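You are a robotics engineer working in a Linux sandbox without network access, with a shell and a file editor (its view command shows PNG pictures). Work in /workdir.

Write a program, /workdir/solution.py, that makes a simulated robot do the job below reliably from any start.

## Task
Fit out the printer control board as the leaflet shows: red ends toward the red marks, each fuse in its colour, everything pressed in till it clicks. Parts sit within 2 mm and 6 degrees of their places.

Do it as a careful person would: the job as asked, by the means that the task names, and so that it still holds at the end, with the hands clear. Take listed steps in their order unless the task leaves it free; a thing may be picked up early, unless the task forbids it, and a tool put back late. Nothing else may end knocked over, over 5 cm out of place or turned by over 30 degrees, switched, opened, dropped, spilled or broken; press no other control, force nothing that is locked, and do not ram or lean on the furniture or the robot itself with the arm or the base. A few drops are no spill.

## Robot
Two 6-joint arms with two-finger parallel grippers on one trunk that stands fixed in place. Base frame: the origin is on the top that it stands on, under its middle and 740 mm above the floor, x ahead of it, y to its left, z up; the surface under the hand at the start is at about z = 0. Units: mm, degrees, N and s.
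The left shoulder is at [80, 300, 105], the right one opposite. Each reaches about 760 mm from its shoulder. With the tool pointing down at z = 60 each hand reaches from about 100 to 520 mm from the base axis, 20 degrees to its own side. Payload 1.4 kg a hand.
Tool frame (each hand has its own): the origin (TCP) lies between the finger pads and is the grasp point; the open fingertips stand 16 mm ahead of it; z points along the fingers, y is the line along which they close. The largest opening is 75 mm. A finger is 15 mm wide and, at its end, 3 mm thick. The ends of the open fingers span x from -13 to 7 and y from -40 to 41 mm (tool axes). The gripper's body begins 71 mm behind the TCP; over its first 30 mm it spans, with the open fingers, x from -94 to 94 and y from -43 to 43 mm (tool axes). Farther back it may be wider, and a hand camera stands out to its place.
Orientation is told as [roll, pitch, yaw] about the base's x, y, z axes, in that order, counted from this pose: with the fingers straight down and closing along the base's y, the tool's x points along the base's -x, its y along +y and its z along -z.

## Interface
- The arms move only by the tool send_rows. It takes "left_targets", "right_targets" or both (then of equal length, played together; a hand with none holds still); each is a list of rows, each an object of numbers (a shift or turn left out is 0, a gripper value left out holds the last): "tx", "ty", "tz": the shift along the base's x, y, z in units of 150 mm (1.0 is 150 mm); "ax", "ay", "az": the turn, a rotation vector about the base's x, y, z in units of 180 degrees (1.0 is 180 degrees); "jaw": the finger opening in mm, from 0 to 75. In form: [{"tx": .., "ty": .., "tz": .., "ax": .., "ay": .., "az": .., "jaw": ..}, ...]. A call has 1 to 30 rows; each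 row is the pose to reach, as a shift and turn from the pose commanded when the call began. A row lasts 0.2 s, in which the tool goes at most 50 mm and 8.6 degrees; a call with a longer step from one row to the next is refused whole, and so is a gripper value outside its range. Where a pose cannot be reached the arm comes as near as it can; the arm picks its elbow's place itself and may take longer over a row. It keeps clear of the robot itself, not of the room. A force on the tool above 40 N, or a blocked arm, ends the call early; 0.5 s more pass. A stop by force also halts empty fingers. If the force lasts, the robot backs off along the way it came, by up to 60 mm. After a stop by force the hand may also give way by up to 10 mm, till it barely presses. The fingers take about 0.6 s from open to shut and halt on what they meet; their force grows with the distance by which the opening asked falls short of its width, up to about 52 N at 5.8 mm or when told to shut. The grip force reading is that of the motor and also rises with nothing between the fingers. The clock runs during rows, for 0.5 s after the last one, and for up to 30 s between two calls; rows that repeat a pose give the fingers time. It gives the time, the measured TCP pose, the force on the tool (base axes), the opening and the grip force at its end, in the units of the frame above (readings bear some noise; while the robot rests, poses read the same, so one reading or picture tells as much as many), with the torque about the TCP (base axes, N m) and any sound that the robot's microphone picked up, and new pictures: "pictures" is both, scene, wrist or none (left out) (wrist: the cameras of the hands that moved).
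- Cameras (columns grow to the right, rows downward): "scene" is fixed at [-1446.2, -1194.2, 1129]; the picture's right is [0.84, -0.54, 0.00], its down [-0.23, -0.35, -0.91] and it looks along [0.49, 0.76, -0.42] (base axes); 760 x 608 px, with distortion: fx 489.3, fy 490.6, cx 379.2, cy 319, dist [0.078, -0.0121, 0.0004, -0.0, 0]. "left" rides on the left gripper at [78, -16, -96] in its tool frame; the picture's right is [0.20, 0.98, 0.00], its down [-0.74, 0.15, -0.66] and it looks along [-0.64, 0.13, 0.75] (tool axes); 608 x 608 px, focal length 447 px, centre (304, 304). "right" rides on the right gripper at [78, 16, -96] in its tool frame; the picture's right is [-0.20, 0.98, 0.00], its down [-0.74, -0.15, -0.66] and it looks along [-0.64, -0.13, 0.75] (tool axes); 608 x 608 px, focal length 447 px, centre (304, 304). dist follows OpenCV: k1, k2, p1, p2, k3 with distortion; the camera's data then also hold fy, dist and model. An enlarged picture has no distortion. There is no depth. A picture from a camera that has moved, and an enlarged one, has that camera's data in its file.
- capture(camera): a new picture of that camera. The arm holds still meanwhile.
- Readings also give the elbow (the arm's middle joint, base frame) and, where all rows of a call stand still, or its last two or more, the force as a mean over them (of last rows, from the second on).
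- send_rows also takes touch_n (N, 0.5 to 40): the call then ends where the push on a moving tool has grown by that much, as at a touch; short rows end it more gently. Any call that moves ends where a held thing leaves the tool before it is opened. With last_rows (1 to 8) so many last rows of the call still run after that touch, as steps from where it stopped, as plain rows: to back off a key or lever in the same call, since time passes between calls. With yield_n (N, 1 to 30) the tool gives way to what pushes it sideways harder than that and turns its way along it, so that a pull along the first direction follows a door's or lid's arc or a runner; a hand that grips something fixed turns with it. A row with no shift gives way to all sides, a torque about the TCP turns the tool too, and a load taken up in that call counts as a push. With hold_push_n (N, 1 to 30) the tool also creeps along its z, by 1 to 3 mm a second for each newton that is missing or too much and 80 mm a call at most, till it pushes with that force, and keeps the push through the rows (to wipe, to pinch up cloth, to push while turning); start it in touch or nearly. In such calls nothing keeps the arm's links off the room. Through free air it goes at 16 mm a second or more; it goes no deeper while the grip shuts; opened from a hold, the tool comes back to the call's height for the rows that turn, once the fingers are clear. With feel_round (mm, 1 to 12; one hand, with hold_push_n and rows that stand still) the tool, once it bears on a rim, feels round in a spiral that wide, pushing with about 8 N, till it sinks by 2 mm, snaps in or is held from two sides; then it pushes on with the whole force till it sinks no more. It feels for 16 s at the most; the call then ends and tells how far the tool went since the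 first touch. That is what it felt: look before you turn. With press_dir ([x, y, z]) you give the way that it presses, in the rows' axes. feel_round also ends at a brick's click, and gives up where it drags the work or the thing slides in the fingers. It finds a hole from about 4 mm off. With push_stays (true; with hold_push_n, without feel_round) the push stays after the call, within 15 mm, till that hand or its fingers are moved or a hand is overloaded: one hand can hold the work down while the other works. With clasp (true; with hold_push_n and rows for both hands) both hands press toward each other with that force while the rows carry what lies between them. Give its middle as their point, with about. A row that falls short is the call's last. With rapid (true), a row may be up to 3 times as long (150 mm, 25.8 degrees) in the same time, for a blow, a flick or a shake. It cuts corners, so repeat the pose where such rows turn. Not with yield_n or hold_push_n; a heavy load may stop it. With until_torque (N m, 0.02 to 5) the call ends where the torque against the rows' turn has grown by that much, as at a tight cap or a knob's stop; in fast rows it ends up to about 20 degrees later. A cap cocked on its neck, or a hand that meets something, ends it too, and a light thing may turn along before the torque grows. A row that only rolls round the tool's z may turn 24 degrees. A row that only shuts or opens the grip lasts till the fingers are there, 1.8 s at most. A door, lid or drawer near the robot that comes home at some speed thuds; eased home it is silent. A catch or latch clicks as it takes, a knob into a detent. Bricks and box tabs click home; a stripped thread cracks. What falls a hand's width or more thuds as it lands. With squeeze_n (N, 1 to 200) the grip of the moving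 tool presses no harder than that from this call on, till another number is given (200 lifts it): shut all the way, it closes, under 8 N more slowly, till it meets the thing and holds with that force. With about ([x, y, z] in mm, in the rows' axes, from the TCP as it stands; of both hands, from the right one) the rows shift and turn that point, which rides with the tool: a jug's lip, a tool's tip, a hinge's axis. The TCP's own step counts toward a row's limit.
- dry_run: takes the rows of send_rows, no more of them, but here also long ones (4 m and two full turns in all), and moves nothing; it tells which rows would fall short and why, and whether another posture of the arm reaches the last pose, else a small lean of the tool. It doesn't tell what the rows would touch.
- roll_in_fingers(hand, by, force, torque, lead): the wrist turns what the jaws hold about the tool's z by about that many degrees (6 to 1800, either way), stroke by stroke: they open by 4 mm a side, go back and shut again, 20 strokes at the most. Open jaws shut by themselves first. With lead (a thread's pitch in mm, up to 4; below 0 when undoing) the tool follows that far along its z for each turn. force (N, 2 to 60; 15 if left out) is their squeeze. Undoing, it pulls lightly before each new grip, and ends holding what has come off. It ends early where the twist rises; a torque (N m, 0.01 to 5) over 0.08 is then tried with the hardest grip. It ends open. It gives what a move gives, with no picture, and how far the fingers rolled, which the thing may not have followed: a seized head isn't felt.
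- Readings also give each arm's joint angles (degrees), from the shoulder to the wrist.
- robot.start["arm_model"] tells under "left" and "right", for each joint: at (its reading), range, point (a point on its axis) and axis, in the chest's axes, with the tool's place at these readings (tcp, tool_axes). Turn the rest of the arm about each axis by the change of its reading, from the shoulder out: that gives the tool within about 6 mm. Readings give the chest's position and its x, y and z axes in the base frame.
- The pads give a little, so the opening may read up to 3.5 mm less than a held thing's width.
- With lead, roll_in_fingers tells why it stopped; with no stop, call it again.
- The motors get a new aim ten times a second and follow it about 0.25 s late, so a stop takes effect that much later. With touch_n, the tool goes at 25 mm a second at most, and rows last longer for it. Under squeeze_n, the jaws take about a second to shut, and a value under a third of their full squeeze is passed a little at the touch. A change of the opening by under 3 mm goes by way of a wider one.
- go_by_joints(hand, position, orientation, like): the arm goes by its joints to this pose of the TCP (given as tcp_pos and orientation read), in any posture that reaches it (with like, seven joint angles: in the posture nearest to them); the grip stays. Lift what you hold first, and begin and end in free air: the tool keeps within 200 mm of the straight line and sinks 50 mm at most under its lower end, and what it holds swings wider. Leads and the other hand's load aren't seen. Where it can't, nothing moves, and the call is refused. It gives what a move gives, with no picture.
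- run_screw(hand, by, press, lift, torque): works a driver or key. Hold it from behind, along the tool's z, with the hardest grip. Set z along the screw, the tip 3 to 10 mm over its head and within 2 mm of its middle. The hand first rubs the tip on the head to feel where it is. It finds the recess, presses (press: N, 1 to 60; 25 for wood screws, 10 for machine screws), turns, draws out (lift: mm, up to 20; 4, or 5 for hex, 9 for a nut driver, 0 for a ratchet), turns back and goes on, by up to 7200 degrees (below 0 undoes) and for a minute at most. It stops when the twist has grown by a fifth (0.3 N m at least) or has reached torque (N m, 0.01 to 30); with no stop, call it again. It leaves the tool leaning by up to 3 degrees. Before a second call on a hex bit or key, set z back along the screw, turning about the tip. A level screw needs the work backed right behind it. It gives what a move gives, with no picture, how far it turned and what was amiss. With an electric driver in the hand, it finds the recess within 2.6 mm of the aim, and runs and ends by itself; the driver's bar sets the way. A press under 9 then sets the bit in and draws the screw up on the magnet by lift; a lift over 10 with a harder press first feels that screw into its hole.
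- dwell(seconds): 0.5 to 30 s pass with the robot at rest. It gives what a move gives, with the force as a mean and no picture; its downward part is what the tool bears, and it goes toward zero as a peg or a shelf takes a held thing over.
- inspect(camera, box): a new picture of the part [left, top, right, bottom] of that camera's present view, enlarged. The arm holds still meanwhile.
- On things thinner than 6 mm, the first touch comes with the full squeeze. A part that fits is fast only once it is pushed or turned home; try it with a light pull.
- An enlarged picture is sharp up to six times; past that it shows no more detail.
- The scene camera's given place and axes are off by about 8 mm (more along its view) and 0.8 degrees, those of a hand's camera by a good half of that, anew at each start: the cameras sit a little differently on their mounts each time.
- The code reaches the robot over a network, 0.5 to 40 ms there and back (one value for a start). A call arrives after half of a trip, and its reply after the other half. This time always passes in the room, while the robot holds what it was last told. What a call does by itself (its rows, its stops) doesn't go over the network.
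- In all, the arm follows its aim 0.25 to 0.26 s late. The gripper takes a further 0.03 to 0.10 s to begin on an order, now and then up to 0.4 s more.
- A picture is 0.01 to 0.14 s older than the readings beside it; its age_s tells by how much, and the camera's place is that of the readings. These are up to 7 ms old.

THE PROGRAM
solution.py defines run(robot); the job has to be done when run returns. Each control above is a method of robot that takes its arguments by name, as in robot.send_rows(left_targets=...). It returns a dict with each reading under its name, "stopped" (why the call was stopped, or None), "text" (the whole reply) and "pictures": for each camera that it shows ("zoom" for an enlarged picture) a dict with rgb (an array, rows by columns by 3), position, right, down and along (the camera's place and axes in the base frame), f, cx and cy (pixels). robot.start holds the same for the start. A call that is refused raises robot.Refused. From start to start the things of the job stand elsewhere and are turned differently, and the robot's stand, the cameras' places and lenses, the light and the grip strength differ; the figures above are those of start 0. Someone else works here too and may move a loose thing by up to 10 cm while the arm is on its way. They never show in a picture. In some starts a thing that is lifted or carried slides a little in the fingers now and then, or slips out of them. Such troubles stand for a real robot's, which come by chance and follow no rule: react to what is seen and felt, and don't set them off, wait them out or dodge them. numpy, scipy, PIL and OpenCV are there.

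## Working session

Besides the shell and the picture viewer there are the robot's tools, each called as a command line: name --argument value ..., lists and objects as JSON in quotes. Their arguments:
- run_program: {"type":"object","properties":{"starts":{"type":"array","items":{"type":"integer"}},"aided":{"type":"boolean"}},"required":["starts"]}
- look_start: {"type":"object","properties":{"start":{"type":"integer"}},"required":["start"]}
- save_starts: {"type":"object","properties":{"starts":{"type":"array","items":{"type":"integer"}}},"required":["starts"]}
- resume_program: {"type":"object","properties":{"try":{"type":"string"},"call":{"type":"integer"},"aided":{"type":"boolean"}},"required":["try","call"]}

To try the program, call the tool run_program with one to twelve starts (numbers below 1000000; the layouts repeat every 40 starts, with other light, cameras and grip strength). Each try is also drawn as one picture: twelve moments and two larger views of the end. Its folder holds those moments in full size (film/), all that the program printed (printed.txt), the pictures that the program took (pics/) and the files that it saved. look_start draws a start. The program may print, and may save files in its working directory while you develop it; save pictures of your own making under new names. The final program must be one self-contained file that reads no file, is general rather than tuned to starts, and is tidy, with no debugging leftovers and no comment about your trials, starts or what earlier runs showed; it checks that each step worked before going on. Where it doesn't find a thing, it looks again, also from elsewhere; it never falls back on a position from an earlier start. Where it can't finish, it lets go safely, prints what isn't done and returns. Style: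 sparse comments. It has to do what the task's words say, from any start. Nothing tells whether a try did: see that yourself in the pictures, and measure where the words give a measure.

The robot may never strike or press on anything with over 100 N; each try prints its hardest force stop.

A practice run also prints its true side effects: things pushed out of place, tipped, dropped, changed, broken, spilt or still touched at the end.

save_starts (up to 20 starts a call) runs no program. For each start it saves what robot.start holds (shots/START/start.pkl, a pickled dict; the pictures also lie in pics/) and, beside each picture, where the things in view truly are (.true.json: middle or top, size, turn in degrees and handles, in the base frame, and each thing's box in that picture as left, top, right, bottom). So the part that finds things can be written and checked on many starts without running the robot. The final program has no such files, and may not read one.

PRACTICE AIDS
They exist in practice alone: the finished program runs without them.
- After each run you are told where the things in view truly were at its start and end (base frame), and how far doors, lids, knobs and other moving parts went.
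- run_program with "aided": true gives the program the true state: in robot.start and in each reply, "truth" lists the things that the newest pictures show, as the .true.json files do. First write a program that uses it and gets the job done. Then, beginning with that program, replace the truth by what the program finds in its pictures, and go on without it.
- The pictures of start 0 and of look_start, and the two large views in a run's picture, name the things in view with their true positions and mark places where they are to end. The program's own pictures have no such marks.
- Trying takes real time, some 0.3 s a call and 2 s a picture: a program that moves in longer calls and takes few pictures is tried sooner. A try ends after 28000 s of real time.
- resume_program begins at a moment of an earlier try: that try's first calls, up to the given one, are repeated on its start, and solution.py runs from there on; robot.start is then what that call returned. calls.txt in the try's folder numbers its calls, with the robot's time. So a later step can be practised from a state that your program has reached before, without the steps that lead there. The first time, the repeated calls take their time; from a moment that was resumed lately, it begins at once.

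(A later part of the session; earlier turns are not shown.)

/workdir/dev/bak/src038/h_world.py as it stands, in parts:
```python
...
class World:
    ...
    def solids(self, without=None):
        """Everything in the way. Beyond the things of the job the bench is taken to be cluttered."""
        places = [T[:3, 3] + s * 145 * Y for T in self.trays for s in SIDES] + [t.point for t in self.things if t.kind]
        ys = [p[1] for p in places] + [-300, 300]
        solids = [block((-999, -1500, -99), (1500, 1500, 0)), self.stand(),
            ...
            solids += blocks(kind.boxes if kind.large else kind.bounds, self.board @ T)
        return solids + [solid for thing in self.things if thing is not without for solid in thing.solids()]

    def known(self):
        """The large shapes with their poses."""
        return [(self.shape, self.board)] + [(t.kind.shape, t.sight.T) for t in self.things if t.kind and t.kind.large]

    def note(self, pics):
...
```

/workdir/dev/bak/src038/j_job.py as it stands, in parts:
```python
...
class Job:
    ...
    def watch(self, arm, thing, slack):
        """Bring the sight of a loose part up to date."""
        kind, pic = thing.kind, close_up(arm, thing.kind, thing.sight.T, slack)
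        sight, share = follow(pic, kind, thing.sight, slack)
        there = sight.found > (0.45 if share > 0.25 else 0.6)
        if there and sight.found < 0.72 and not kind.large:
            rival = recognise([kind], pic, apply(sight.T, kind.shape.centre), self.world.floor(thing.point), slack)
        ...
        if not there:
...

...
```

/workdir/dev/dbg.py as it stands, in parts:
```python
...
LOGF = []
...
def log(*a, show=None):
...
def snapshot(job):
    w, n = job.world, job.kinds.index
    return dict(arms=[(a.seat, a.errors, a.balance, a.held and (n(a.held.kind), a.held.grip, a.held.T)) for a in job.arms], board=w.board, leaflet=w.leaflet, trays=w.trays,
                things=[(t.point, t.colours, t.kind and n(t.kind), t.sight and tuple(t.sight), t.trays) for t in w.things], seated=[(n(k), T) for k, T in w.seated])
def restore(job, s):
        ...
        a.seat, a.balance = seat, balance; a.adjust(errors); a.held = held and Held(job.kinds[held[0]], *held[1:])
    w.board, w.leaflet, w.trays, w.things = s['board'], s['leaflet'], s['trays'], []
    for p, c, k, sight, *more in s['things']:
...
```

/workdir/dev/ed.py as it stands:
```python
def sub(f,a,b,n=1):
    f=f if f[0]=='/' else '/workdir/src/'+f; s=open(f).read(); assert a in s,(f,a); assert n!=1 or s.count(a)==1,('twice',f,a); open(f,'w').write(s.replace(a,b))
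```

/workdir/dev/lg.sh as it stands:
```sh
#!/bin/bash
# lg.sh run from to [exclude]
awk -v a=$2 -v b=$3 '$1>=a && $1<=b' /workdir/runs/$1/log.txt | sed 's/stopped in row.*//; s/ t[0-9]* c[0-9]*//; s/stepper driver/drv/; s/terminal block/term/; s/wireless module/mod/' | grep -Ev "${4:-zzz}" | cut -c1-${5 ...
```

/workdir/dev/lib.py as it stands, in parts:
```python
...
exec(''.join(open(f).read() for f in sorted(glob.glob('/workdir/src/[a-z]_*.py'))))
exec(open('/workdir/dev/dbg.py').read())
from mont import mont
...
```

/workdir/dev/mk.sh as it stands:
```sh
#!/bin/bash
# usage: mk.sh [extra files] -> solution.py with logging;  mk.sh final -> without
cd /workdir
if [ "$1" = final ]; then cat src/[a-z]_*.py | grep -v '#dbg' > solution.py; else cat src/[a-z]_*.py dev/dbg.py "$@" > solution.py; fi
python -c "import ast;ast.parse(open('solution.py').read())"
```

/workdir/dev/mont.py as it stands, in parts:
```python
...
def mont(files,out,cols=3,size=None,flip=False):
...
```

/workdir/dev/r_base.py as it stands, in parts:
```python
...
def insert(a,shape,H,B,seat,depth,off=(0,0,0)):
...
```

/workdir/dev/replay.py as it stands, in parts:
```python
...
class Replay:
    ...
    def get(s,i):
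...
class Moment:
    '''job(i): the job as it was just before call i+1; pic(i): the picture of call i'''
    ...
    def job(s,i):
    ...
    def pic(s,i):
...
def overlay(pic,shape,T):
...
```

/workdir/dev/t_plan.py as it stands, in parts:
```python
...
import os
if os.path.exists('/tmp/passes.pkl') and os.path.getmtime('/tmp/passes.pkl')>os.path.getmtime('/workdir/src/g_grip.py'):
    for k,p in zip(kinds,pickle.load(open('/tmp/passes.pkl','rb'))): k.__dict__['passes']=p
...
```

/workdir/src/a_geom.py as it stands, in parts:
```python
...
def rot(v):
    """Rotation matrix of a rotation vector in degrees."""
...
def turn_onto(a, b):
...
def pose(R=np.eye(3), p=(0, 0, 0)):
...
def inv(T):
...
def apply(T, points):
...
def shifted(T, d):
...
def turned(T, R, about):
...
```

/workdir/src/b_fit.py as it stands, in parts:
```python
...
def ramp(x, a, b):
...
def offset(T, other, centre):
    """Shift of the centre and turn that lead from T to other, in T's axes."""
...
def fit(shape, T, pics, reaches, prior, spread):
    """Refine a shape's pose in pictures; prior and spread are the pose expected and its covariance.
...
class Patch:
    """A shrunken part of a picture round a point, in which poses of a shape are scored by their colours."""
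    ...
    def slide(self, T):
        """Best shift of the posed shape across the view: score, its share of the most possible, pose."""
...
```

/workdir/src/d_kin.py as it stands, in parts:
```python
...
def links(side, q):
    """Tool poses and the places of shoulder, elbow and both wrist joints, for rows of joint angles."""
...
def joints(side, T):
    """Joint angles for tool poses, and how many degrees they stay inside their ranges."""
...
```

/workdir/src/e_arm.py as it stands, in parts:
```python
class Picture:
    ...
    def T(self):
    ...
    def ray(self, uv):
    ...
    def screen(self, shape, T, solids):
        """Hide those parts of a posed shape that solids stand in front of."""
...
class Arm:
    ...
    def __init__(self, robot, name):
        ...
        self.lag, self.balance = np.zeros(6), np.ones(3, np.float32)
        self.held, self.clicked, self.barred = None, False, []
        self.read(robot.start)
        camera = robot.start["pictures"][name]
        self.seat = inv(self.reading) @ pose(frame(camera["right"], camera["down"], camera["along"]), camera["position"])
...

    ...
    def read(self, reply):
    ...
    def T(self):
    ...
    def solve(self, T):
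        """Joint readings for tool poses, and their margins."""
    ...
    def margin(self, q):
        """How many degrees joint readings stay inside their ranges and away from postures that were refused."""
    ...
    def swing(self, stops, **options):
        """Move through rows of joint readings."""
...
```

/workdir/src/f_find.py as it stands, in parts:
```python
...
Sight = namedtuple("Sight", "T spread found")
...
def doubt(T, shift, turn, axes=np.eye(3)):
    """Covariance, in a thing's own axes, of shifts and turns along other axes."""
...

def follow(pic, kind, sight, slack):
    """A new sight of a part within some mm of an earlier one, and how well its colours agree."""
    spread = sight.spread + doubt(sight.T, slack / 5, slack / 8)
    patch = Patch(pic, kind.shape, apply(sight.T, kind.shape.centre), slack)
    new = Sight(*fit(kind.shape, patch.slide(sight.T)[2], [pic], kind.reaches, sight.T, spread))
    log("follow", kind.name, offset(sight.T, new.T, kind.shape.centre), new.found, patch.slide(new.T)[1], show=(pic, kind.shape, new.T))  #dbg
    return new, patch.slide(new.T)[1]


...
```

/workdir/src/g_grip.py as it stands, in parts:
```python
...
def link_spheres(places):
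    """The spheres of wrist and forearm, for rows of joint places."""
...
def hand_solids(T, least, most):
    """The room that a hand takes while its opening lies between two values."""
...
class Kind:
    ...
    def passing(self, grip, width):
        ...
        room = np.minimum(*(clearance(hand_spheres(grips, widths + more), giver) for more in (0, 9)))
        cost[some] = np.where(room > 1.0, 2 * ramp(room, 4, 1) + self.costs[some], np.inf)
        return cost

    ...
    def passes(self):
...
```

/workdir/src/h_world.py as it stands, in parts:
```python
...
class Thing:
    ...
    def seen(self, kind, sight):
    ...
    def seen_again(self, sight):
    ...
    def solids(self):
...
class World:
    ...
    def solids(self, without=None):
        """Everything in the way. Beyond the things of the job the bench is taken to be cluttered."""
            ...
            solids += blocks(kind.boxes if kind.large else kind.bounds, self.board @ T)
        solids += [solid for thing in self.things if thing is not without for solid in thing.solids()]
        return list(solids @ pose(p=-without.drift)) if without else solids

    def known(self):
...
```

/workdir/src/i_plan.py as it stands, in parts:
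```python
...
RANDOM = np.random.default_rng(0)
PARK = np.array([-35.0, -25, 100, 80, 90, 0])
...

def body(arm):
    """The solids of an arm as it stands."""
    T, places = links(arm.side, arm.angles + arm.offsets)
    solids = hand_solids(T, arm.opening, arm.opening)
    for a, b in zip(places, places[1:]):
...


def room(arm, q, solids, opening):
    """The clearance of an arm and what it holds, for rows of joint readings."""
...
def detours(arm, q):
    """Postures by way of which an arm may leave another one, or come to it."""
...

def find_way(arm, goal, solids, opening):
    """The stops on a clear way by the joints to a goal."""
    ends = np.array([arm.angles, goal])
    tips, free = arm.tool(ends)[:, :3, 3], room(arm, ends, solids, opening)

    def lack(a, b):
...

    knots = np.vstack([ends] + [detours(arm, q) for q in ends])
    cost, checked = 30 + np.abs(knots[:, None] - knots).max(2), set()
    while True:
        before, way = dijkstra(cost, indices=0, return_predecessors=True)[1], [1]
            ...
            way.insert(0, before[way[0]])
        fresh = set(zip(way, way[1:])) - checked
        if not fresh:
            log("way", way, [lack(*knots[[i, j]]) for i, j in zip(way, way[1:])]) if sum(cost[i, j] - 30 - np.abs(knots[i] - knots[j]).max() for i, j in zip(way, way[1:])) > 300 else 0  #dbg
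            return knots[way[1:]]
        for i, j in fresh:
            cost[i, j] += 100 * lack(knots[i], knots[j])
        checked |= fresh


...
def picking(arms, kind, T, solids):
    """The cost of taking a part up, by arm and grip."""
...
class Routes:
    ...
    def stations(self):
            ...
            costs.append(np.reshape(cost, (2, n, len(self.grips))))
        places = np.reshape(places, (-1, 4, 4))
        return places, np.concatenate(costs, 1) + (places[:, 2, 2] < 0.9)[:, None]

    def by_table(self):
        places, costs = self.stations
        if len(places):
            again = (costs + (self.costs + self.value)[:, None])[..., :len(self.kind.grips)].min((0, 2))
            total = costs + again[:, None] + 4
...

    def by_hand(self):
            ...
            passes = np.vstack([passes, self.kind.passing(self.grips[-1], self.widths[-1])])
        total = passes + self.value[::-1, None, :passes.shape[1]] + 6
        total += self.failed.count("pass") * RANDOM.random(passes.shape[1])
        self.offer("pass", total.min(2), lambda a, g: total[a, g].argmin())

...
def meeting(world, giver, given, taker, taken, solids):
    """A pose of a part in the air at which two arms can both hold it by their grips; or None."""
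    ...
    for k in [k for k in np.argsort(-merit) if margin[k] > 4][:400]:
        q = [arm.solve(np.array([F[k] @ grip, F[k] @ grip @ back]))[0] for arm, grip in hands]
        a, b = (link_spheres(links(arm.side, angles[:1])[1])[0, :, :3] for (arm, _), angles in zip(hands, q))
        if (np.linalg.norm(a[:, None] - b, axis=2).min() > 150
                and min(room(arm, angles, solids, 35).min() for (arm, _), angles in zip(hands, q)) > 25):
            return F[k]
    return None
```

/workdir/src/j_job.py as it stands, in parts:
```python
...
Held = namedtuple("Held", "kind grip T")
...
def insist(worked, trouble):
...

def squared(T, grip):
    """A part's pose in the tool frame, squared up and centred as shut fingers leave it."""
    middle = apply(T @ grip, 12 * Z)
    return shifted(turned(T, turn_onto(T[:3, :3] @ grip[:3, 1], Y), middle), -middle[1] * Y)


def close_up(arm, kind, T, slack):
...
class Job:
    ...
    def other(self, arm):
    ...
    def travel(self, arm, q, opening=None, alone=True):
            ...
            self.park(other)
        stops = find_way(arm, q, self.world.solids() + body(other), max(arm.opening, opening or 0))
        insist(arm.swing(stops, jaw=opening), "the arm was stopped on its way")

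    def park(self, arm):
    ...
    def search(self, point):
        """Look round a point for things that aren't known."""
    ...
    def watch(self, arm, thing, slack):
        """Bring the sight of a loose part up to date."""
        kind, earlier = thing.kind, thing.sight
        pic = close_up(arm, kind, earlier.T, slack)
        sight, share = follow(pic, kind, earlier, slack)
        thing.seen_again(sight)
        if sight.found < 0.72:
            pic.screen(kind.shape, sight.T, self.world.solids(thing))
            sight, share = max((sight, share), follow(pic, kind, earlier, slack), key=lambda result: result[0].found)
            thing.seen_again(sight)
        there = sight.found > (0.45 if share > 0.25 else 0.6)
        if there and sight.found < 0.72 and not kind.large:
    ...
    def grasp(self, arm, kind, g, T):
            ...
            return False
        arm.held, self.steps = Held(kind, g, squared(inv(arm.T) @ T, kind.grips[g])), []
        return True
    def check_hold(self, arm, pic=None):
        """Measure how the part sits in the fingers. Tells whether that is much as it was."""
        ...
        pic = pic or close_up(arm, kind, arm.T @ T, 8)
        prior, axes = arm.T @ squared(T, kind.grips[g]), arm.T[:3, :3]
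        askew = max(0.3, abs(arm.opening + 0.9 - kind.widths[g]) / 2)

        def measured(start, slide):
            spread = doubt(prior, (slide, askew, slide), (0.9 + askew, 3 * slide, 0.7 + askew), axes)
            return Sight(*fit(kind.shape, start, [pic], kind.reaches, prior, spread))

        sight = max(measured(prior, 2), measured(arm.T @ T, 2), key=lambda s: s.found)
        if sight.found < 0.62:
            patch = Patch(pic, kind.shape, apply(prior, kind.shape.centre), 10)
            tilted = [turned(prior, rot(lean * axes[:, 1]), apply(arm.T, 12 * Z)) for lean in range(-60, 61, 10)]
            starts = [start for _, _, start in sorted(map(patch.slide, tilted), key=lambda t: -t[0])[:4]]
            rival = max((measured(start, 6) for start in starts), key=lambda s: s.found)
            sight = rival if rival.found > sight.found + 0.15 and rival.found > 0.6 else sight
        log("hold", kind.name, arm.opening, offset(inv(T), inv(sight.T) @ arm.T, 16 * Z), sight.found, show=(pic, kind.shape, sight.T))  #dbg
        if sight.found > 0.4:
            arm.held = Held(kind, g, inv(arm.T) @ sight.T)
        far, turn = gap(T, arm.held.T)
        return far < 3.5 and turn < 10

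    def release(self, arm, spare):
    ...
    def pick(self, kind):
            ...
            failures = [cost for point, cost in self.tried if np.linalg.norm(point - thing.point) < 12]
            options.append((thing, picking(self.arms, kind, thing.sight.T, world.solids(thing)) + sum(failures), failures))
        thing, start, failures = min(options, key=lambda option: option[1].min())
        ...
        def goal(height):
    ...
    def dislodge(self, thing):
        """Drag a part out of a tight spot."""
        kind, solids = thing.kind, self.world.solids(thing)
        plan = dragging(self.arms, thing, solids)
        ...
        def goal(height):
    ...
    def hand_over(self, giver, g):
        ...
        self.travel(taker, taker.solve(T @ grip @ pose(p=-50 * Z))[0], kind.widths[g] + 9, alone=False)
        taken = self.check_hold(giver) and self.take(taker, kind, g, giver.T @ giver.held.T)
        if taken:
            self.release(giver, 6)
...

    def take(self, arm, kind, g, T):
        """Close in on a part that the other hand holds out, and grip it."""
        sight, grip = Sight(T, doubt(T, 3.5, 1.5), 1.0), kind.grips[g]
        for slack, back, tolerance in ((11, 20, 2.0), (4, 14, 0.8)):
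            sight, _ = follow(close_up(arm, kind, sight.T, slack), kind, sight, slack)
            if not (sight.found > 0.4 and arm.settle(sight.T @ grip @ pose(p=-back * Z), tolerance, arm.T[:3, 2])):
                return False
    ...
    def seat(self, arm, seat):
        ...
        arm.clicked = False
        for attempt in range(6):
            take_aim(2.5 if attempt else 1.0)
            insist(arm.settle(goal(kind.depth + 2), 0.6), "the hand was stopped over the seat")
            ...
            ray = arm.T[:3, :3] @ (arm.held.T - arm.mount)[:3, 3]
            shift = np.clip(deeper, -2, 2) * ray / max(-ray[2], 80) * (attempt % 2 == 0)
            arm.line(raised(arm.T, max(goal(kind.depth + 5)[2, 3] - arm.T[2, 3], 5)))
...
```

View /tmp/m.jpg

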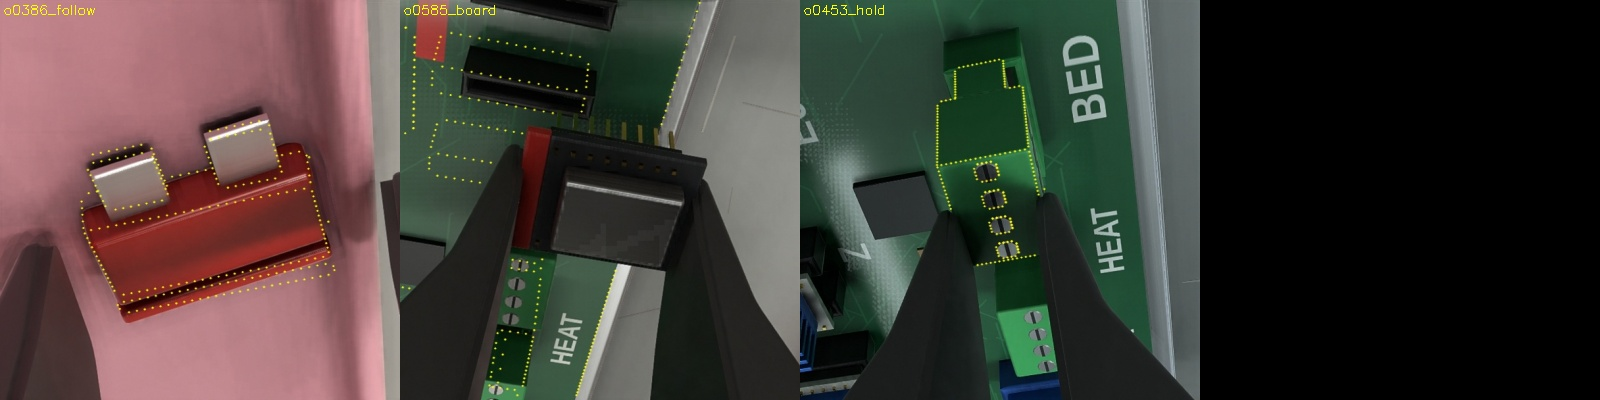

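```bash
cd /workdir/dev && ./lg.sh 040_start104 520 566 'tray' 120; ./lg.sh 040_start95 428 447; cd ../runs; python /workdir/dev/mont.py /tmp/m.jpg 4 400 0 040_start95/o043[2-9]_follow.jpg 040_start95/o044[79]_hold.jpg $(ls 040_start104/o05[3-6]*_hold.jpg | head -4)
```

```text
521 put -3.01 
524 PICK mod [259.1 -0.3 4.3] left 0 27.00 0.00 [-0. 0. -1.]
527 follow mod [ 0.8 -4.7 0.8 -0.5 0.1 2.7] 0.73 0.58
529 follow mod [-0.4 0. 1.6 0.6 -0.6 -0. ] 0.87 0.10
532 follow mod [ 0.1 0.3 -0.2 0.1 -0. -0. ] 0.90 0.07
532 down [-1.5 0.4 -0. ] None
534 grasp mod 26.30 27.00 [-0.7 -0.8 0.2 -0.1 0.3 0. ]
537 hold mod 26.30 [-0.4 -0.2 0.8 -0.4 -0.6 -0.1] 0.87
537 STEP seat left 0.00 [ 74. -26. 41.1]
539 hold mod 26.30 [-0.1 -0. 0.1 0.2 0.1 0. ] 0.88
540 board [ 1.9 -1.8 -0.7 0.4 -0.5 0.3] 0.92
543 hold mod 26.30 [ 1. -0. -0.1 0.1 -9.8 0.3] 0.40
543 board [ 1. 0.7 0.2 0.1 -0. -0.1] 0.88
547 aim [-0.2 -0.7 -0.1 0.3 -0.2 -0.3]
548 pushed  [ 0.3 -0.4 5.5] [-1.1 1.5 -4.2]
551 hold mod 26.30 [ 0.1 -0. -0.1 0.1 -0.2 0.1] 0.43
551 board [-0.5 -0.3 0.6 -0.2 0.1 -0.3] 0.88
555 aim [ 0.6 0.5 -0.1 -0.2 0.4 0.1]
556 pushed  [-1.2 -0.3 5.4] [-1.9 2.2 -6.2]
559 hold mod 26.30 [ 0.1 -0. -0.1 -0. -0. 0. ] 0.41
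559 board [-1.7 0.3 4.4 0.2 -2.3 -0. ] 0.86
563 aim [ 1.7 -0.7 -1.4 0.2 0.3 -0.2]
564 pushed  [-1.1 0.5 -3.8] [-1.6 2.9 -3.3]
565 felt  [-1.8 -0. -5.7] [ 1.1 -0.9 6.9]
428 hold term 19.50 [-0.9 -0.2 0.9 -0.1 -0.9 0. ] 0.94
428 STEP pass left 9.83 41
431 hold term 19.50 [-0.1 0.1 0.1 0. 0.1 -0.2] 0.68
432 follow term [4.4 2. 1. 0. 0.4 0.3] 0.49 0.32
434 follow term [ 0.4 0.1 -0.6 0.1 0. -0.1] 0.53 0.27
443 grasp term 11.60 13.10 [ 0.6 -0.7 -0.3 0. 0. -0. ]
447 hold term 11.60 [ 0.2 -0.1 -0.3 -0.2 -0.7 0.1] 0.19
447 STEP seat right 1.37 [ 31. -30. 40.1]
```

View /tmp/m.jpg

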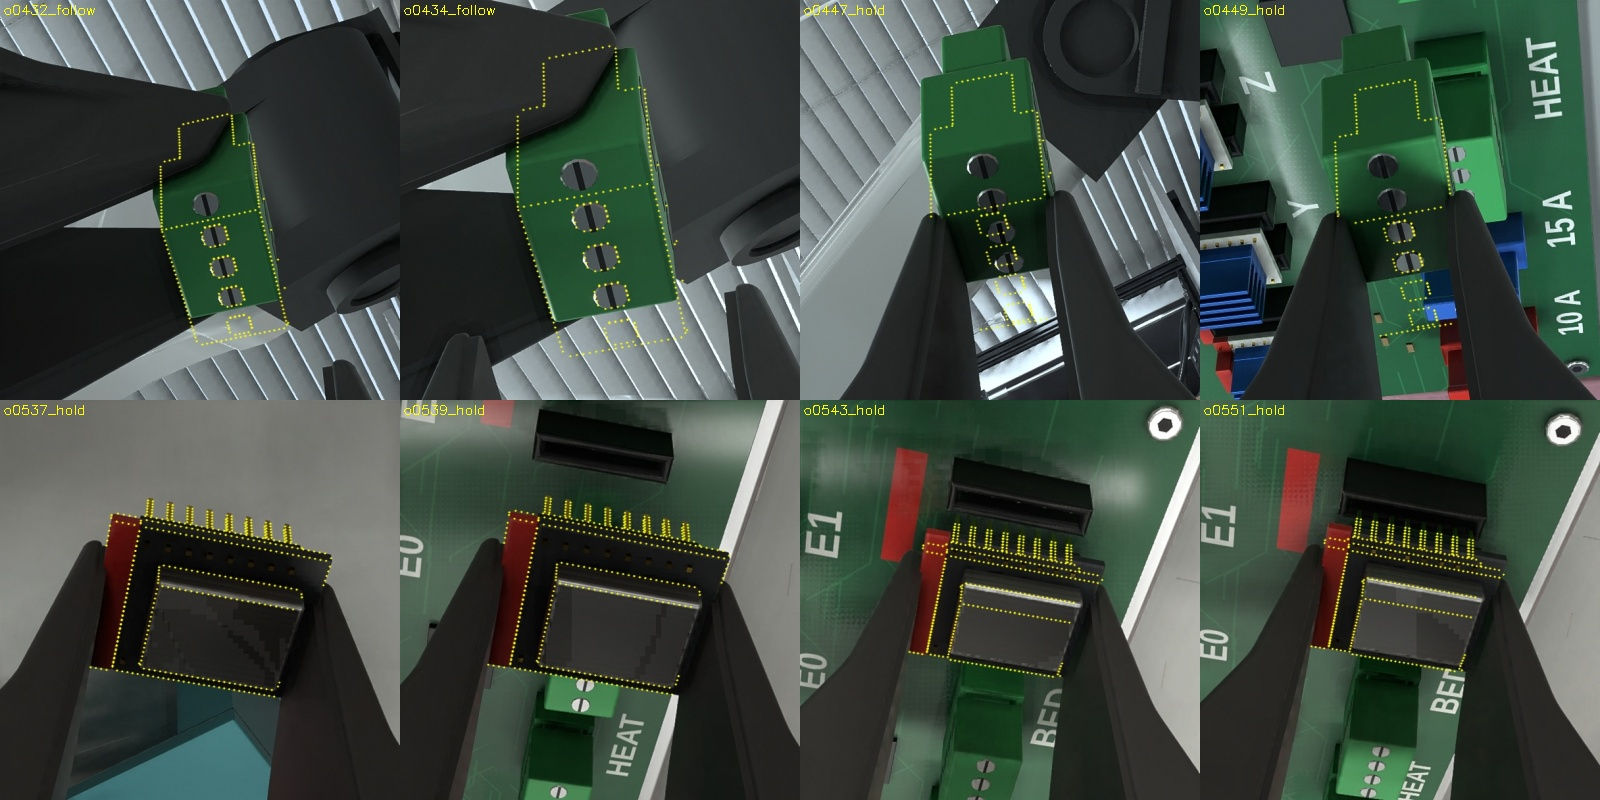

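```bash
cd /workdir/dev && export OMP_NUM_THREADS=1 && cat > /tmp/t1.py <<'EOF'
import os,sys; sys.path.insert(0,'/workdir/dev')
from replay import *
os.chdir('/tmp/h2')
for d,i in(('040_start95',447),('040_start95',449),('040_start104',543),('040_start104',551)):
    M=Moment(d); pic=M.pic(i); arm=[a for a in M.j.arms if a.held][0]; kind,g,T=arm.held; prior=arm.T@T; axes=arm.T[:3,:3]
    def measured(start,slide,k=0):
        return Sight(*fit(kind.shape,start,[pic],kind.reaches[k:],prior,doubt(prior,(slide,.3,slide),(1.2,3*slide,1),axes)))
    print(d,i,[round(measured(prior,2,k).found,2) for k in range(4)])
    patch=Patch(pic,kind.shape,apply(prior,kind.shape.centre),10)
    R=sorted([(*patch.slide(turned(prior,rot(l*axes[:,1]),apply(arm.T,12*Z))),l) for l in range(-60,61,10)],key=lambda t:-t[0])
    for sc,sh,S,l in R[:7]:
        m=measured(S,6); print('  ',l,'%.0f %.2f'%(sc,sh),offset(inv(T),inv(S)@arm.T,16*Z)[:3],'->',offset(inv(T),inv(m.T)@arm.T,16*Z),'%.2f'%m.found)
EOF
python /tmp/t1.py
```

```text
040_start95 447 [np.float64(0.19), np.float64(0.21), np.float64(0.22), np.float64(0.22)]
   50 178 0.47 [-3.37 -1.33 -5.62] -> [ -0.43   0.03  -4.97   0.13 -21.22   0.02] 0.39
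   40 176 0.48 [-3.3  -1.13 -3.82] -> [ -0.52   0.04  -6.59  -0.38 -12.53   0.16] 0.44
   30 168 0.45 [-3.33 -0.51 -3.31] -> [ -0.51   0.05  -6.6   -0.35 -12.51   0.18] 0.44
   60 168 0.40 [ -2.54  -1.5  -11.1 ] -> [ -1.82  -0.12  -7.03  -0.1  -20.78  -0.19] 0.30
   0 163 0.45 [-5.13 -0.39 -3.52] -> [-4.81 -0.06 -3.75 -1.01  1.45  0.02] 0.91
   20 163 0.44 [-2.8  -0.41 -2.24] -> [ -0.51   0.05  -6.6   -0.35 -12.51   0.18] 0.44
   10 161 0.44 [-3.32 -0.61 -2.65] -> [ -0.52   0.04  -6.59  -0.37 -12.54   0.15] 0.44
040_start95 449 [np.float64(0.25), np.float64(0.25), np.float64(0.21), np.float64(0.14)]
   60 343 0.85 [ -1.29 -10.11 -10.18] -> [ 3.73 -0.21 -3.76 -0.47  0.64 -0.16] 0.27
   50 333 0.85 [ -2.14 -10.45  -7.97] -> [ 3.76 -0.19 -4.05 -0.51 -2.6   0.01] 0.30
   40 322 0.84 [-2.8  -9.76 -7.01] -> [ 3.77 -0.21 -3.83 -0.47  0.64 -0.14] 0.29
   30 309 0.83 [-4.26 -8.81 -8.24] -> [-9.22 -0.02 -2.6   0.13  5.95 -0.52] 0.34
   20 298 0.80 [-5.4  -8.29 -7.96] -> [-5.29 -0.15 -3.21 -0.63  0.7  -0.09] 0.45
   10 284 0.76 [-5.86 -8.9  -6.97] -> [-5.08 -0.1  -3.34 -0.74  1.54 -0.08] 0.80
   0 263 0.71 [-5.81 -8.81 -5.54] -> [-5.03 -0.09 -3.37 -0.76  1.72 -0.07] 0.81
040_start104 543 [np.float64(0.4), np.float64(0.5), np.float64(0.5), np.float64(0.5)]
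   -30 43 0.11 [-7.42  5.89 -2.47] -> [-9.14 -0.11 -2.09 -0.09 13.15 -0.09] 0.28
   -20 38 0.10 [-7.57  5.89 -3.78] -> [-9.15 -0.11 -2.07 -0.09 13.15 -0.09] 0.28
   -40 34 0.09 [-6.36  5.78 -1.2 ] -> [-9.14 -0.11 -2.09 -0.08 13.12 -0.09] 0.28
   -50 15 0.04 [ 0.27 -0.2  -0.69] -> [-0.05 -0.    0.02  0.04  0.28 -0.03] 0.50
   -10 14 0.04 [-7.5   5.89 -5.1 ] -> [-9.14 -0.11 -2.09 -0.08 13.13 -0.08] 0.28
   0 10 0.03 [-0. -0. -0.] -> [ 1.95 -0.04 -1.03 -0.   -9.77  0.29] 0.40
   10 8 0.03 [-0.69 -0.   -0.06] -> [ 1.96 -0.04 -1.04  0.   -9.72  0.29] 0.40
040_start104 551 [np.float64(0.43), np.float64(0.43), np.float64(0.43), np.float64(0.43)]
   -50 42 0.11 [-1.06  0.04 -0.4 ] -> [ 0.66 -0.05 -0.85  0.06  0.05  0.13] 0.42
   -40 42 0.11 [-1.67  0.04 -0.64] -> [ 0.66 -0.05 -0.86  0.06  0.05  0.13] 0.42
   -30 32 0.09 [-1.55 -0.08 -0.89] -> [-1.05 -0.    0.41 -0.05  9.97 -0.17] 0.53
   -60 25 0.07 [-0.42  0.04 -0.27] -> [ 0.54 -0.04 -0.7   0.07 -0.03  0.14] 0.42
   -20 20 0.06 [-1.41 -0.2  -1.  ] -> [-1.01 -0.    0.34 -0.05 10.06 -0.17] 0.54
   -10 17 0.05 [-0.68 -0.44 -0.66] -> [ 0.57 -0.05 -0.73  0.07 -0.01  0.14] 0.42
   0 13 0.04 [-1.25 -0.44 -0.83] -> [ 0.56 -0.05 -0.72  0.07 -0.02  0.14] 0.42
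```

```bash
cd /workdir/dev && export OMP_NUM_THREADS=1 && cat > /tmp/e2.py <<'EOF'
import sys; sys.path.insert(0,'/workdir/dev')
from ed import sub
J='j_job.py'; P='i_plan.py'
sub('f_find.py','''def follow(pic, kind, sight, slack):
    """A new sight of a part within some mm of an earlier one, and how well its colours agree."""
    spread = sight.spread + doubt(sight.T, slack / 5, slack / 8)
    patch = Patch(pic, kind.shape, apply(sight.T, kind.shape.centre), slack)
    new = Sight(*fit(kind.shape, patch.slide(sight.T)[2], [pic], kind.reaches, sight.T, spread))
    log("follow", kind.name, offset(sight.T, new.T, kind.shape.centre), new.found, patch.slide(new.T)[1], show=(pic, kind.shape, new.T))  #dbg
    return new, patch.slide(new.T)[1]
''','''def follow(pic, kind, sight, slack, solids):
    """A new sight of a part within some mm of an earlier one, and how well its colours agree.

    The solids round it, which may hide some of it, are taken to have moved with it."""
    spread, results = sight.spread + doubt(sight.T, slack / 5, slack / 8), []
    for _ in range(2):
        patch = Patch(pic, kind.shape, apply(sight.T, kind.shape.centre), slack)
        new = Sight(*fit(kind.shape, patch.slide(sight.T)[2], [pic], kind.reaches, sight.T, spread))
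        results.append((new, patch.slide(new.T)[1]))
        if new.found > 0.8:
            break
        pic.screen(kind.shape, new.T, solids @ sight.T @ inv(new.T))
    new, share = max(results, key=lambda result: result[0].found)
    log("follow", kind.name, offset(sight.T, new.T, kind.shape.centre), new.found, share, results[0][0].found, show=(pic, kind.shape, new.T))  #dbg
    return new, share
''')
sub(J,'''        kind, earlier = thing.kind, thing.sight
        pic = close_up(arm, kind, earlier.T, slack)
        sight, share = follow(pic, kind, earlier, slack)
        thing.seen_again(sight)
        if sight.found < 0.72:
            pic.screen(kind.shape, sight.T, self.world.solids(thing))
            sight, share = max((sight, share), follow(pic, kind, earlier, slack), key=lambda result: result[0].found)
            thing.seen_again(sight)
''','''        kind, pic = thing.kind, close_up(arm, thing.kind, thing.sight.T, slack)
        sight, share = follow(pic, kind, thing.sight, slack, self.world.around(thing))
        thing.seen_again(sight)
''')
sub('h_world.py','''        solids += [solid for thing in self.things if thing is not without for solid in thing.solids()]
        return list(solids @ pose(p=-without.drift)) if without else solids
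''','''        return solids + [solid for thing in self.things if thing is not without for solid in thing.solids()]

    def around(self, thing):
        """Everything else, placed as it seems from where a thing was last seen."""
        return self.solids(thing) @ pose(p=-thing.drift)
''')
sub(J,'picking(self.arms, kind, thing.sight.T, world.solids(thing))','picking(self.arms, kind, thing.sight.T, world.around(thing))')
sub(J,'kind, solids = thing.kind, self.world.solids(thing)','kind, solids = thing.kind, self.world.around(thing)')
sub(P,'''        places = np.reshape(places, (-1, 4, 4))
        return places, np.concatenate(costs, 1) + (places[:, 2, 2] < 0.9)[:, None]
''','''        return places, costs
''')
sub(P,'''        if len(places):
            again =''','''        if places:
            costs = np.concatenate(costs, 1) + (np.array(places)[:, 2, 2] < 0.9)[:, None]
            again =''')
# hand-over
sub(J,'''        taken = self.check_hold(giver) and self.take(taker, kind, g, giver.T @ giver.held.T)
''','''        taken = self.check_hold(giver) and self.take(taker, giver, g)
''')
sub(J,'''    def take(self, arm, kind, g, T):
        """Close in on a part that the other hand holds out, and grip it."""
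        sight, grip = Sight(T, doubt(T, 3.5, 1.5), 1.0), kind.grips[g]
        for slack, back, tolerance in ((11, 20, 2.0), (4, 14, 0.8)):
            sight, _ = follow(close_up(arm, kind, sight.T, slack), kind, sight, slack)
''','''    def take(self, arm, giver, g):
        """Close in on a part that the other hand holds out, and grip it."""
        kind, T = giver.held.kind, giver.T @ giver.held.T
        sight, grip = Sight(T, doubt(T, 3.5, 1.5), 1.0), kind.grips[g]
        for slack, back, tolerance in ((13, 20, 2.0), (4, 14, 0.8)):
            hand = hand_solids(sight.T @ inv(giver.held.T), giver.opening, giver.opening)
            sight, _ = follow(close_up(arm, kind, sight.T, slack), kind, sight, slack, hand)
''')
sub('g_grip.py','2 * ramp(room, 4, 1) + self.costs[some]','4 * ramp(room, 4, 1) + self.costs[some]')
sub(P,'''        total = passes + self.value[::-1, None, :passes.shape[1]] + 6
''','''        total = passes * (1 + self.failed.count("pass")) + self.value[::-1, None, :passes.shape[1]] + 5
''')
# the middle of the fingers
sub('e_arm.py','''        self.held, self.clicked, self.barred = None, False, []
''','''        self.held, self.clicked, self.barred = None, False, []
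        self.middles = [0.0]  # where the camera has seen held parts centred, across the fingers
''')
sub(J,'''def squared(T, grip):
    """A part's pose in the tool frame, squared up and centred as shut fingers leave it."""
    middle = apply(T @ grip, 12 * Z)
    return shifted(turned(T, turn_onto(T[:3, :3] @ grip[:3, 1], Y), middle), -middle[1] * Y)
''','''def squared(arm, T, grip):
    """A part's pose in the tool frame, squared up and centred as shut fingers leave it."""
    middle = apply(T @ grip, 12 * Z)
    return shifted(turned(T, turn_onto(T[:3, :3] @ grip[:3, 1], Y), middle), (np.median(arm.middles) - middle[1]) * Y)
''')
sub(J,'squared(inv(arm.T) @ T, kind.grips[g])','squared(arm, inv(arm.T) @ T, kind.grips[g])')
sub(J,'squared(T, kind.grips[g]), arm.T','squared(arm, T, kind.grips[g]), arm.T')
sub(J,'''        def measured(start, slide):
''','''        def measured(start, slide, reaches=kind.reaches):
''')
sub(J,'''[pic], kind.reaches, prior, spread))

        sight = max(measured(prior, 2), measured(arm.T @ T, 2), key=lambda s: s.found)
''','''[pic], reaches, prior, spread))

        sight = max(measured(arm.T @ T, 2, kind.reaches[-2:]), measured(prior, 2), key=lambda s: s.found)
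''')
sub(J,'''            starts = [start for _, _, start in sorted(map(patch.slide, tilted), key=lambda t: -t[0])[:4]]
            rival = max((measured(start, 6) for start in starts), key=lambda s: s.found)
''','''            rival = max((measured(patch.slide(start)[2], 6) for start in tilted), key=lambda s: s.found)
''')
sub(J,'''            arm.held = Held(kind, g, inv(arm.T) @ sight.T)
''','''            arm.held = Held(kind, g, inv(arm.T) @ sight.T)
        if sight.found > 0.7 and askew < 0.4 and kind.widths[g] > 9:
            arm.middles.append(apply(arm.held.T @ kind.grips[g], 12 * Z)[1])
''')
# seat
sub(J,'''        for attempt in range(6):
''','''        for attempt, limit in enumerate((2, 5, 0, 7, 3, 0)):
''')
sub(J,'''np.clip(deeper, -2, 2) * ray / max(-ray[2], 80) * (attempt % 2 == 0)''','''np.clip(deeper - shift[2], -limit, limit) * ray / max(-ray[2], 80)''')
# ways
sub(P,'''    """The stops on a clear way by the joints to a goal."""''','''    """The stops on a clear way by the joints to a goal; or None."""''')
sub(P,'''    knots = np.vstack([ends] + [detours(arm, q) for q in ends])
    cost, checked = 30 + np.abs(knots[:, None] - knots).max(2), set()
''','''    spare = (np.repeat(ends, 60, 0) + RANDOM.normal(0, 25, (120, 6)))
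    spare = spare[(arm.margin(spare) > 5) & (room(arm, spare, solids, opening) > 35)]
    knots = np.vstack([ends] + [detours(arm, q) for q in ends] + [RANDOM.permutation(spare)[:16]])
    cost, lacks = 30 + np.abs(knots[:, None] - knots).max(2), {}
    cost[:, len(knots) - len(spare[:16]):] += 150
''')
sub(P,'''        fresh = set(zip(way, way[1:])) - checked
        if not fresh:
            log("way", way, [lack(*knots[[i, j]]) for i, j in zip(way, way[1:])]) if sum(cost[i, j] - 30 - np.abs(knots[i] - knots[j]).max() for i, j in zip(way, way[1:])) > 300 else 0  #dbg
            return knots[way[1:]]
        for i, j in fresh:
            cost[i, j] += 100 * lack(knots[i], knots[j])
        checked |= fresh
''','''        legs = list(zip(way, way[1:]))
        if all(leg in lacks for leg in legs):
            log("way", way, [lacks[leg] for leg in legs], len(lacks)) if sum(cost[i, j] - 30 - np.abs(knots[i] - knots[j]).max() for i, j in legs) > 140 else 0  #dbg
            return knots[way[1:]] if max(map(lacks.get, legs)) < 16 else None
        for i, j in set(legs) - set(lacks):
            lacks[i, j] = lack(knots[i], knots[j])
            cost[i, j] += 100 * lacks[i, j]
''')
sub(J,'''        insist(arm.swing(stops, jaw=opening), "the arm was stopped on its way")
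''','''        insist(stops is not None, "there is no clear way for the arm")
        insist(arm.swing(stops, jaw=opening), "the arm was stopped on its way")
''')
sub('/workdir/dev/dbg.py',"a.balance, a.held and (n(a.held.kind), a.held.grip, a.held.T)) for a in job.arms],","a.balance, a.held and (n(a.held.kind), a.held.grip, a.held.T)) for a in job.arms], middles=[a.middles for a in job.arms],")
sub('/workdir/dev/dbg.py',"    w.board, w.leaflet, w.trays, w.things = s","    for a, m in zip(job.arms, s.get('middles', [[0.0], [0.0]])): a.middles = list(m)\n    w.board, w.leaflet, w.trays, w.things = s")
EOF
python /tmp/e2.py && ./mk.sh && cat > t_way.py <<'EOF'
import os
from replay import *
os.chdir('/tmp/h2')
# ways that lacked room: goal = joint angles commanded by the recorded call
for a in sys.argv[1:]:
    d,i=a.split(':'); i=int(i); M=Moment(d); j=M.job(i); n,k,r=M.R.R[i+1]; arm=j.arms['right_targets' in k]; row=k[arm.name+'_targets'][-1]
    T=pose(rot(np.array([row['ax'],row['ay'],row['az']])*180)@arm.reading[:3,:3],arm.reading[:3,3]+150*np.array([row['tx'],row['ty'],row['tz']]))
    q=joints(arm.side,T)[0]; solids=j.world.solids()+body(j.other(arm))
    print(a,arm.name,len(k[arm.name+'_targets']),arm.angles,q,room(arm,np.array([arm.angles,q]),solids,14))
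    for _ in range(3):
        t0=time.time(); w=find_way(arm,q,solids,max(arm.opening,14)); print('   ',None if w is None else len(w),'%.1fs'%(time.time()-t0),open('log.txt').read().split('\n')[-2] if LOGF else '')
EOF
python t_way.py 040_start92:350 040_start92:358 040_start95:361 038_start55:440
```

```text
040_start92:350 right 23 [-34.8  -25.24  99.75  79.9   90.69   0.82] [104.64 -22.01 140.32  59.59 152.94 -26.53] [40.   15.73]
    None 0.3s 0 t0 c1 way (0 16 1) (0 35.98) 70
    None 0.2s 0 t0 c1 way (0 17 1) (0 41.60) 74
    None 0.3s 0 t0 c2 way (0 17 1) (0 43.43) 90
040_start92:358 right 23 [-34.72 -24.54  98.9   80.44  89.72   0.88] [ 98.51 -24.63 137.74  62.82 142.28 -28.89] [40.   18.71]
    None 0.2s 0 t0 c2 way (0 10 1) (0 30.24) 70
    None 0.1s 0 t0 c3 way (0 18 1) (0 20.41) 48
    None 0.2s 0 t0 c3 way (0 20 1) (0 31.09) 70
040_start95:361 left 25 [-35.14 -25.01  99.6   80.11  89.94  -0.13] [ 73.37   4.72 124.68   4.78 135.41 -89.37] [40.   17.77]
    2 0.1s 0 t0 c3 way (0 23 1) (0 0) 27
    2 0.2s 0 t0 c3 way (0 26 1) (0 5.25) 87
    2 0.1s 0 t0 c4 way (0 18 1) (0 1.83) 51
038_start55:440 left 24 [-34.97 -25.04 100.    79.74  90.34   0.3 ] [ 76.74   7.36 118.88  10.57 137.06 -88.16] [40.   18.08]
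    2 0.1s 0 t0 c4 way (0 22 1) (0 0) 25
    2 0.1s 0 t0 c4 way (0 23 1) (0 0) 47
    2 0.1s 0 t0 c4 way (0 16 1) (0 1.87) 51
```

```bash
cd /workdir/dev && export OMP_NUM_THREADS=1 && cat > /tmp/e3.py <<'EOF'
import sys; sys.path.insert(0,'/workdir/dev')
from ed import sub
J='j_job.py'; P='i_plan.py'
sub(P,'''def body(arm):
    """The solids of an arm as it stands."""
    T, places = links(arm.side, arm.angles + arm.offsets)
''','''def body(arm, q):
    """The solids of an arm at some joint readings."""
    T, places = links(arm.side, q + arm.offsets)
''')
sub(P,'def find_way(arm, goal, solids, opening):','def find_way(arm, start, goal, solids, opening):')
sub(P,'ends = np.array([arm.angles, goal])','ends = np.array([start, goal])')
sub(P,'spare = (np.repeat(ends, 60, 0) + RANDOM.normal(0, 25, (120, 6)))','spare = np.repeat(ends, 60, 0) + RANDOM.normal(0, 25, (120, 6))')
sub(J,'find_way(arm, q, self.world.solids() + body(other), ','find_way(arm, arm.angles, q, self.world.solids() + body(other, other.angles), ')
sub(P,'''        q = [arm.solve(np.array([F[k] @ grip, F[k] @ grip @ back]))[0] for arm, grip in hands]
        a, b = (link_spheres(links(arm.side, angles[:1])[1])[0, :, :3] for (arm, _), angles in zip(hands, q))
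        if (np.linalg.norm(a[:, None] - b, axis=2).min() > 150
                and min(room(arm, angles, solids, 35).min() for (arm, _), angles in zip(hands, q)) > 25):
            return F[k]
''','''        pair = [(arm, arm.solve(np.array([F[k] @ grip, F[k] @ grip @ back]))[0]) for arm, grip in hands]
        a, b = (link_spheres(links(arm.side, q[:1])[1])[0, :, :3] for arm, q in pair)
        if (np.linalg.norm(a[:, None] - b, axis=2).min() > 150
                and min(room(arm, q, solids, 35).min() for arm, q in pair) > 25
                and all(find_way(arm, PARK, q[1], solids + body(other, p[0]), 35) is not None
                        for (arm, q), (other, p) in (pair, pair[::-1]))):
            return F[k]
''')
EOF
python /tmp/e3.py && ./mk.sh && cat > t_meet.py <<'EOF'
import os
from replay import *
os.chdir('/tmp/h2')
for g in sys.argv[1:]:
  for d in sorted(glob.glob('/workdir/runs/'+g)):
    M=None; out=[]
    for l in open(d+'/log.txt'):
        if 'STEP pass' in l:
            M=M or Moment(os.path.basename(d)); i=int(l.split()[0]); g=int(l.split()[-1]); j=M.job(i); giver=[a for a in j.arms if a.held][0]
            t0=time.time(); n=[0]; fw=find_way
            def find_way(*a): n[0]+=1; return fw(*a)
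            T=meeting(j.world,giver,inv(giver.held.T),j.other(giver),giver.held.kind.grips[g],j.world.solids()); find_way=fw
            out.append('%d:%s/%d/%.0fs'%(i,'ok' if T is not None else 'NONE',n[0],time.time()-t0))
    print(os.path.basename(d),*out,flush=True)
EOF
python t_meet.py '040_*' '038_start[57]*' 035_start49
```

```text
040_start103 292:ok/0/0s 358:ok/0/0s 432:ok/0/0s
040_start104 288:ok/0/0s 305:ok/0/1s 325:ok/0/1s 347:ok/0/0s 366:ok/0/0s 410:ok/0/0s
040_start83 347:ok/0/0s 430:ok/0/0s
040_start86 304:ok/0/0s
040_start92 349:ok/0/0s 356:ok/0/0s 386:ok/0/0s 451:ok/0/0s
040_start93 302:ok/0/0s 374:ok/0/0s
040_start94 181:ok/0/0s 347:ok/0/0s 416:ok/0/0s 459:ok/0/0s
040_start95 299:ok/0/0s 360:ok/0/0s 428:ok/0/0s
038_start52 589:ok/0/0s 609:ok/0/0s
038_start55 374:ok/0/0s 439:ok/0/0s 514:ok/0/0s 613:ok/0/0s 623:ok/0/0s
038_start71 295:ok/0/0s 353:ok/0/0s 395:ok/0/0s
038_start74 429:ok/0/0s 472:ok/0/0s 505:ok/0/0s 522:ok/0/0s
035_start49 301:ok/0/0s 345:ok/0/0s 388:ok/0/0s 659:ok/0/0s
```

```bash
cd /workdir/dev && export OMP_NUM_THREADS=1 && cat > t_take.py <<'EOF'
import os
from replay import *
os.chdir('/tmp/h2'); fs=[]
for g in sys.argv[1:]:
  for d in sorted(glob.glob('/workdir/runs/'+g)):
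    M=None; L=open(d+'/log.txt').read().split('\n')
    for n,l in enumerate(L):
        if 'STEP pass' in l:
            f=[m for m in L[n+1:n+4] if ' follow ' in m]
            if not f: continue
            M=M or Moment(os.path.basename(d)); i=int(f[0].split()[0]); pic=M.pic(i); giver=[a for a in M.j.arms if a.held][0]; kind=giver.held.kind
            T=giver.T@giver.held.T; s,sh=follow(pic,kind,Sight(T,doubt(T,3.5,1.5),1),11,hand_solids(giver.T,giver.opening,giver.opening))
            old=re.search(r'\[(.*?)\] ([\d.]+)',f[0]); o=np.array(old[1].split(),float); e=offset(T,s.T,kind.shape.centre)
            if np.linalg.norm(e[:3]-o[:3])>1.5 or s.found<0.65:
                print(d[-3:],i,kind.name[:8],old[2],'-> %.2f'%s.found,o[:3],e[:3]); fn='%s_%d.jpg'%(d[-3:],i); cv2.imwrite(fn,overlay(pic,kind.shape,s.T)); fs.append(fn)
os.system('python /workdir/dev/mont.py /tmp/m.jpg 5 380 0 '+' '.join(fs[:10]))
EOF
python t_take.py '040_*' '038_*' '035_*'
```

```text
t93 378 red fuse 0.44 -> 0.44 [3.9 0.1 2.7] [3.88 0.09 2.7 ]
t95 432 terminal 0.49 -> 0.76 [4.4 2.  1. ] [ 0.88  1.61 -0.83]
t52 614 red fuse 0.59 -> 0.61 [ 4.4 -0.4 -0.8] [ 3.51 -0.47 -0.89]
t44 567 wireless 0.23 -> 0.63 [4.9 6.2 6.3] [-2.68  8.03  1.37]
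```

```bash
cd /workdir; wc -l src/*.py solution.py; ls runs | tail -12; cat dev/mk.sh; cat dev/sm.sh
```

```text
    80 src/a_geom.py
   235 src/b_fit.py
    53 src/c_parts.py
    94 src/d_kin.py
   208 src/e_arm.py
   226 src/f_find.py
   172 src/g_grip.py
   120 src/h_world.py
   274 src/i_plan.py
   595 src/j_job.py
  2112 solution.py
  4169 total
038_start66
038_start71
038_start74
039_start66
040_start103
040_start104
040_start83
040_start86
040_start92
040_start93
040_start94
040_start95
#!/bin/bash
# usage: mk.sh [extra files] -> solution.py with logging;  mk.sh final -> without
cd /workdir
if [ "$1" = final ]; then cat src/[a-z]_*.py | grep -v '#dbg' > solution.py; else cat src/[a-z]_*.py dev/dbg.py "$@" > solution.py; fi
python -c "import ast;ast.parse(open('solution.py').read())"
#!/bin/bash
# summary of the odd events in a run
for r in "$@"; do for d in /workdir/runs/$r; do echo "== $(basename $d) $(tail -1 $d/log.txt | cut -d' ' -f1-3)"; sed 's/ t[0-9]* c[0-9]*//; s/stepper driver/drv/; s/terminal block/term/; s/wireless module/mod/; s/stopped in row [0-9]* (\(.\)[a-z]* hand): /\1:/; s/the force on the tool//; s/(the readings.*//; s/changed by as.*//; s/(None None)//' $d/log.txt | grep -E 'SETBACK|DRAG|dragged| ! |way ' | grep -v 'heard: snap' | cut -c1-${W:-120} | head -${N:-22}; done; done
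```

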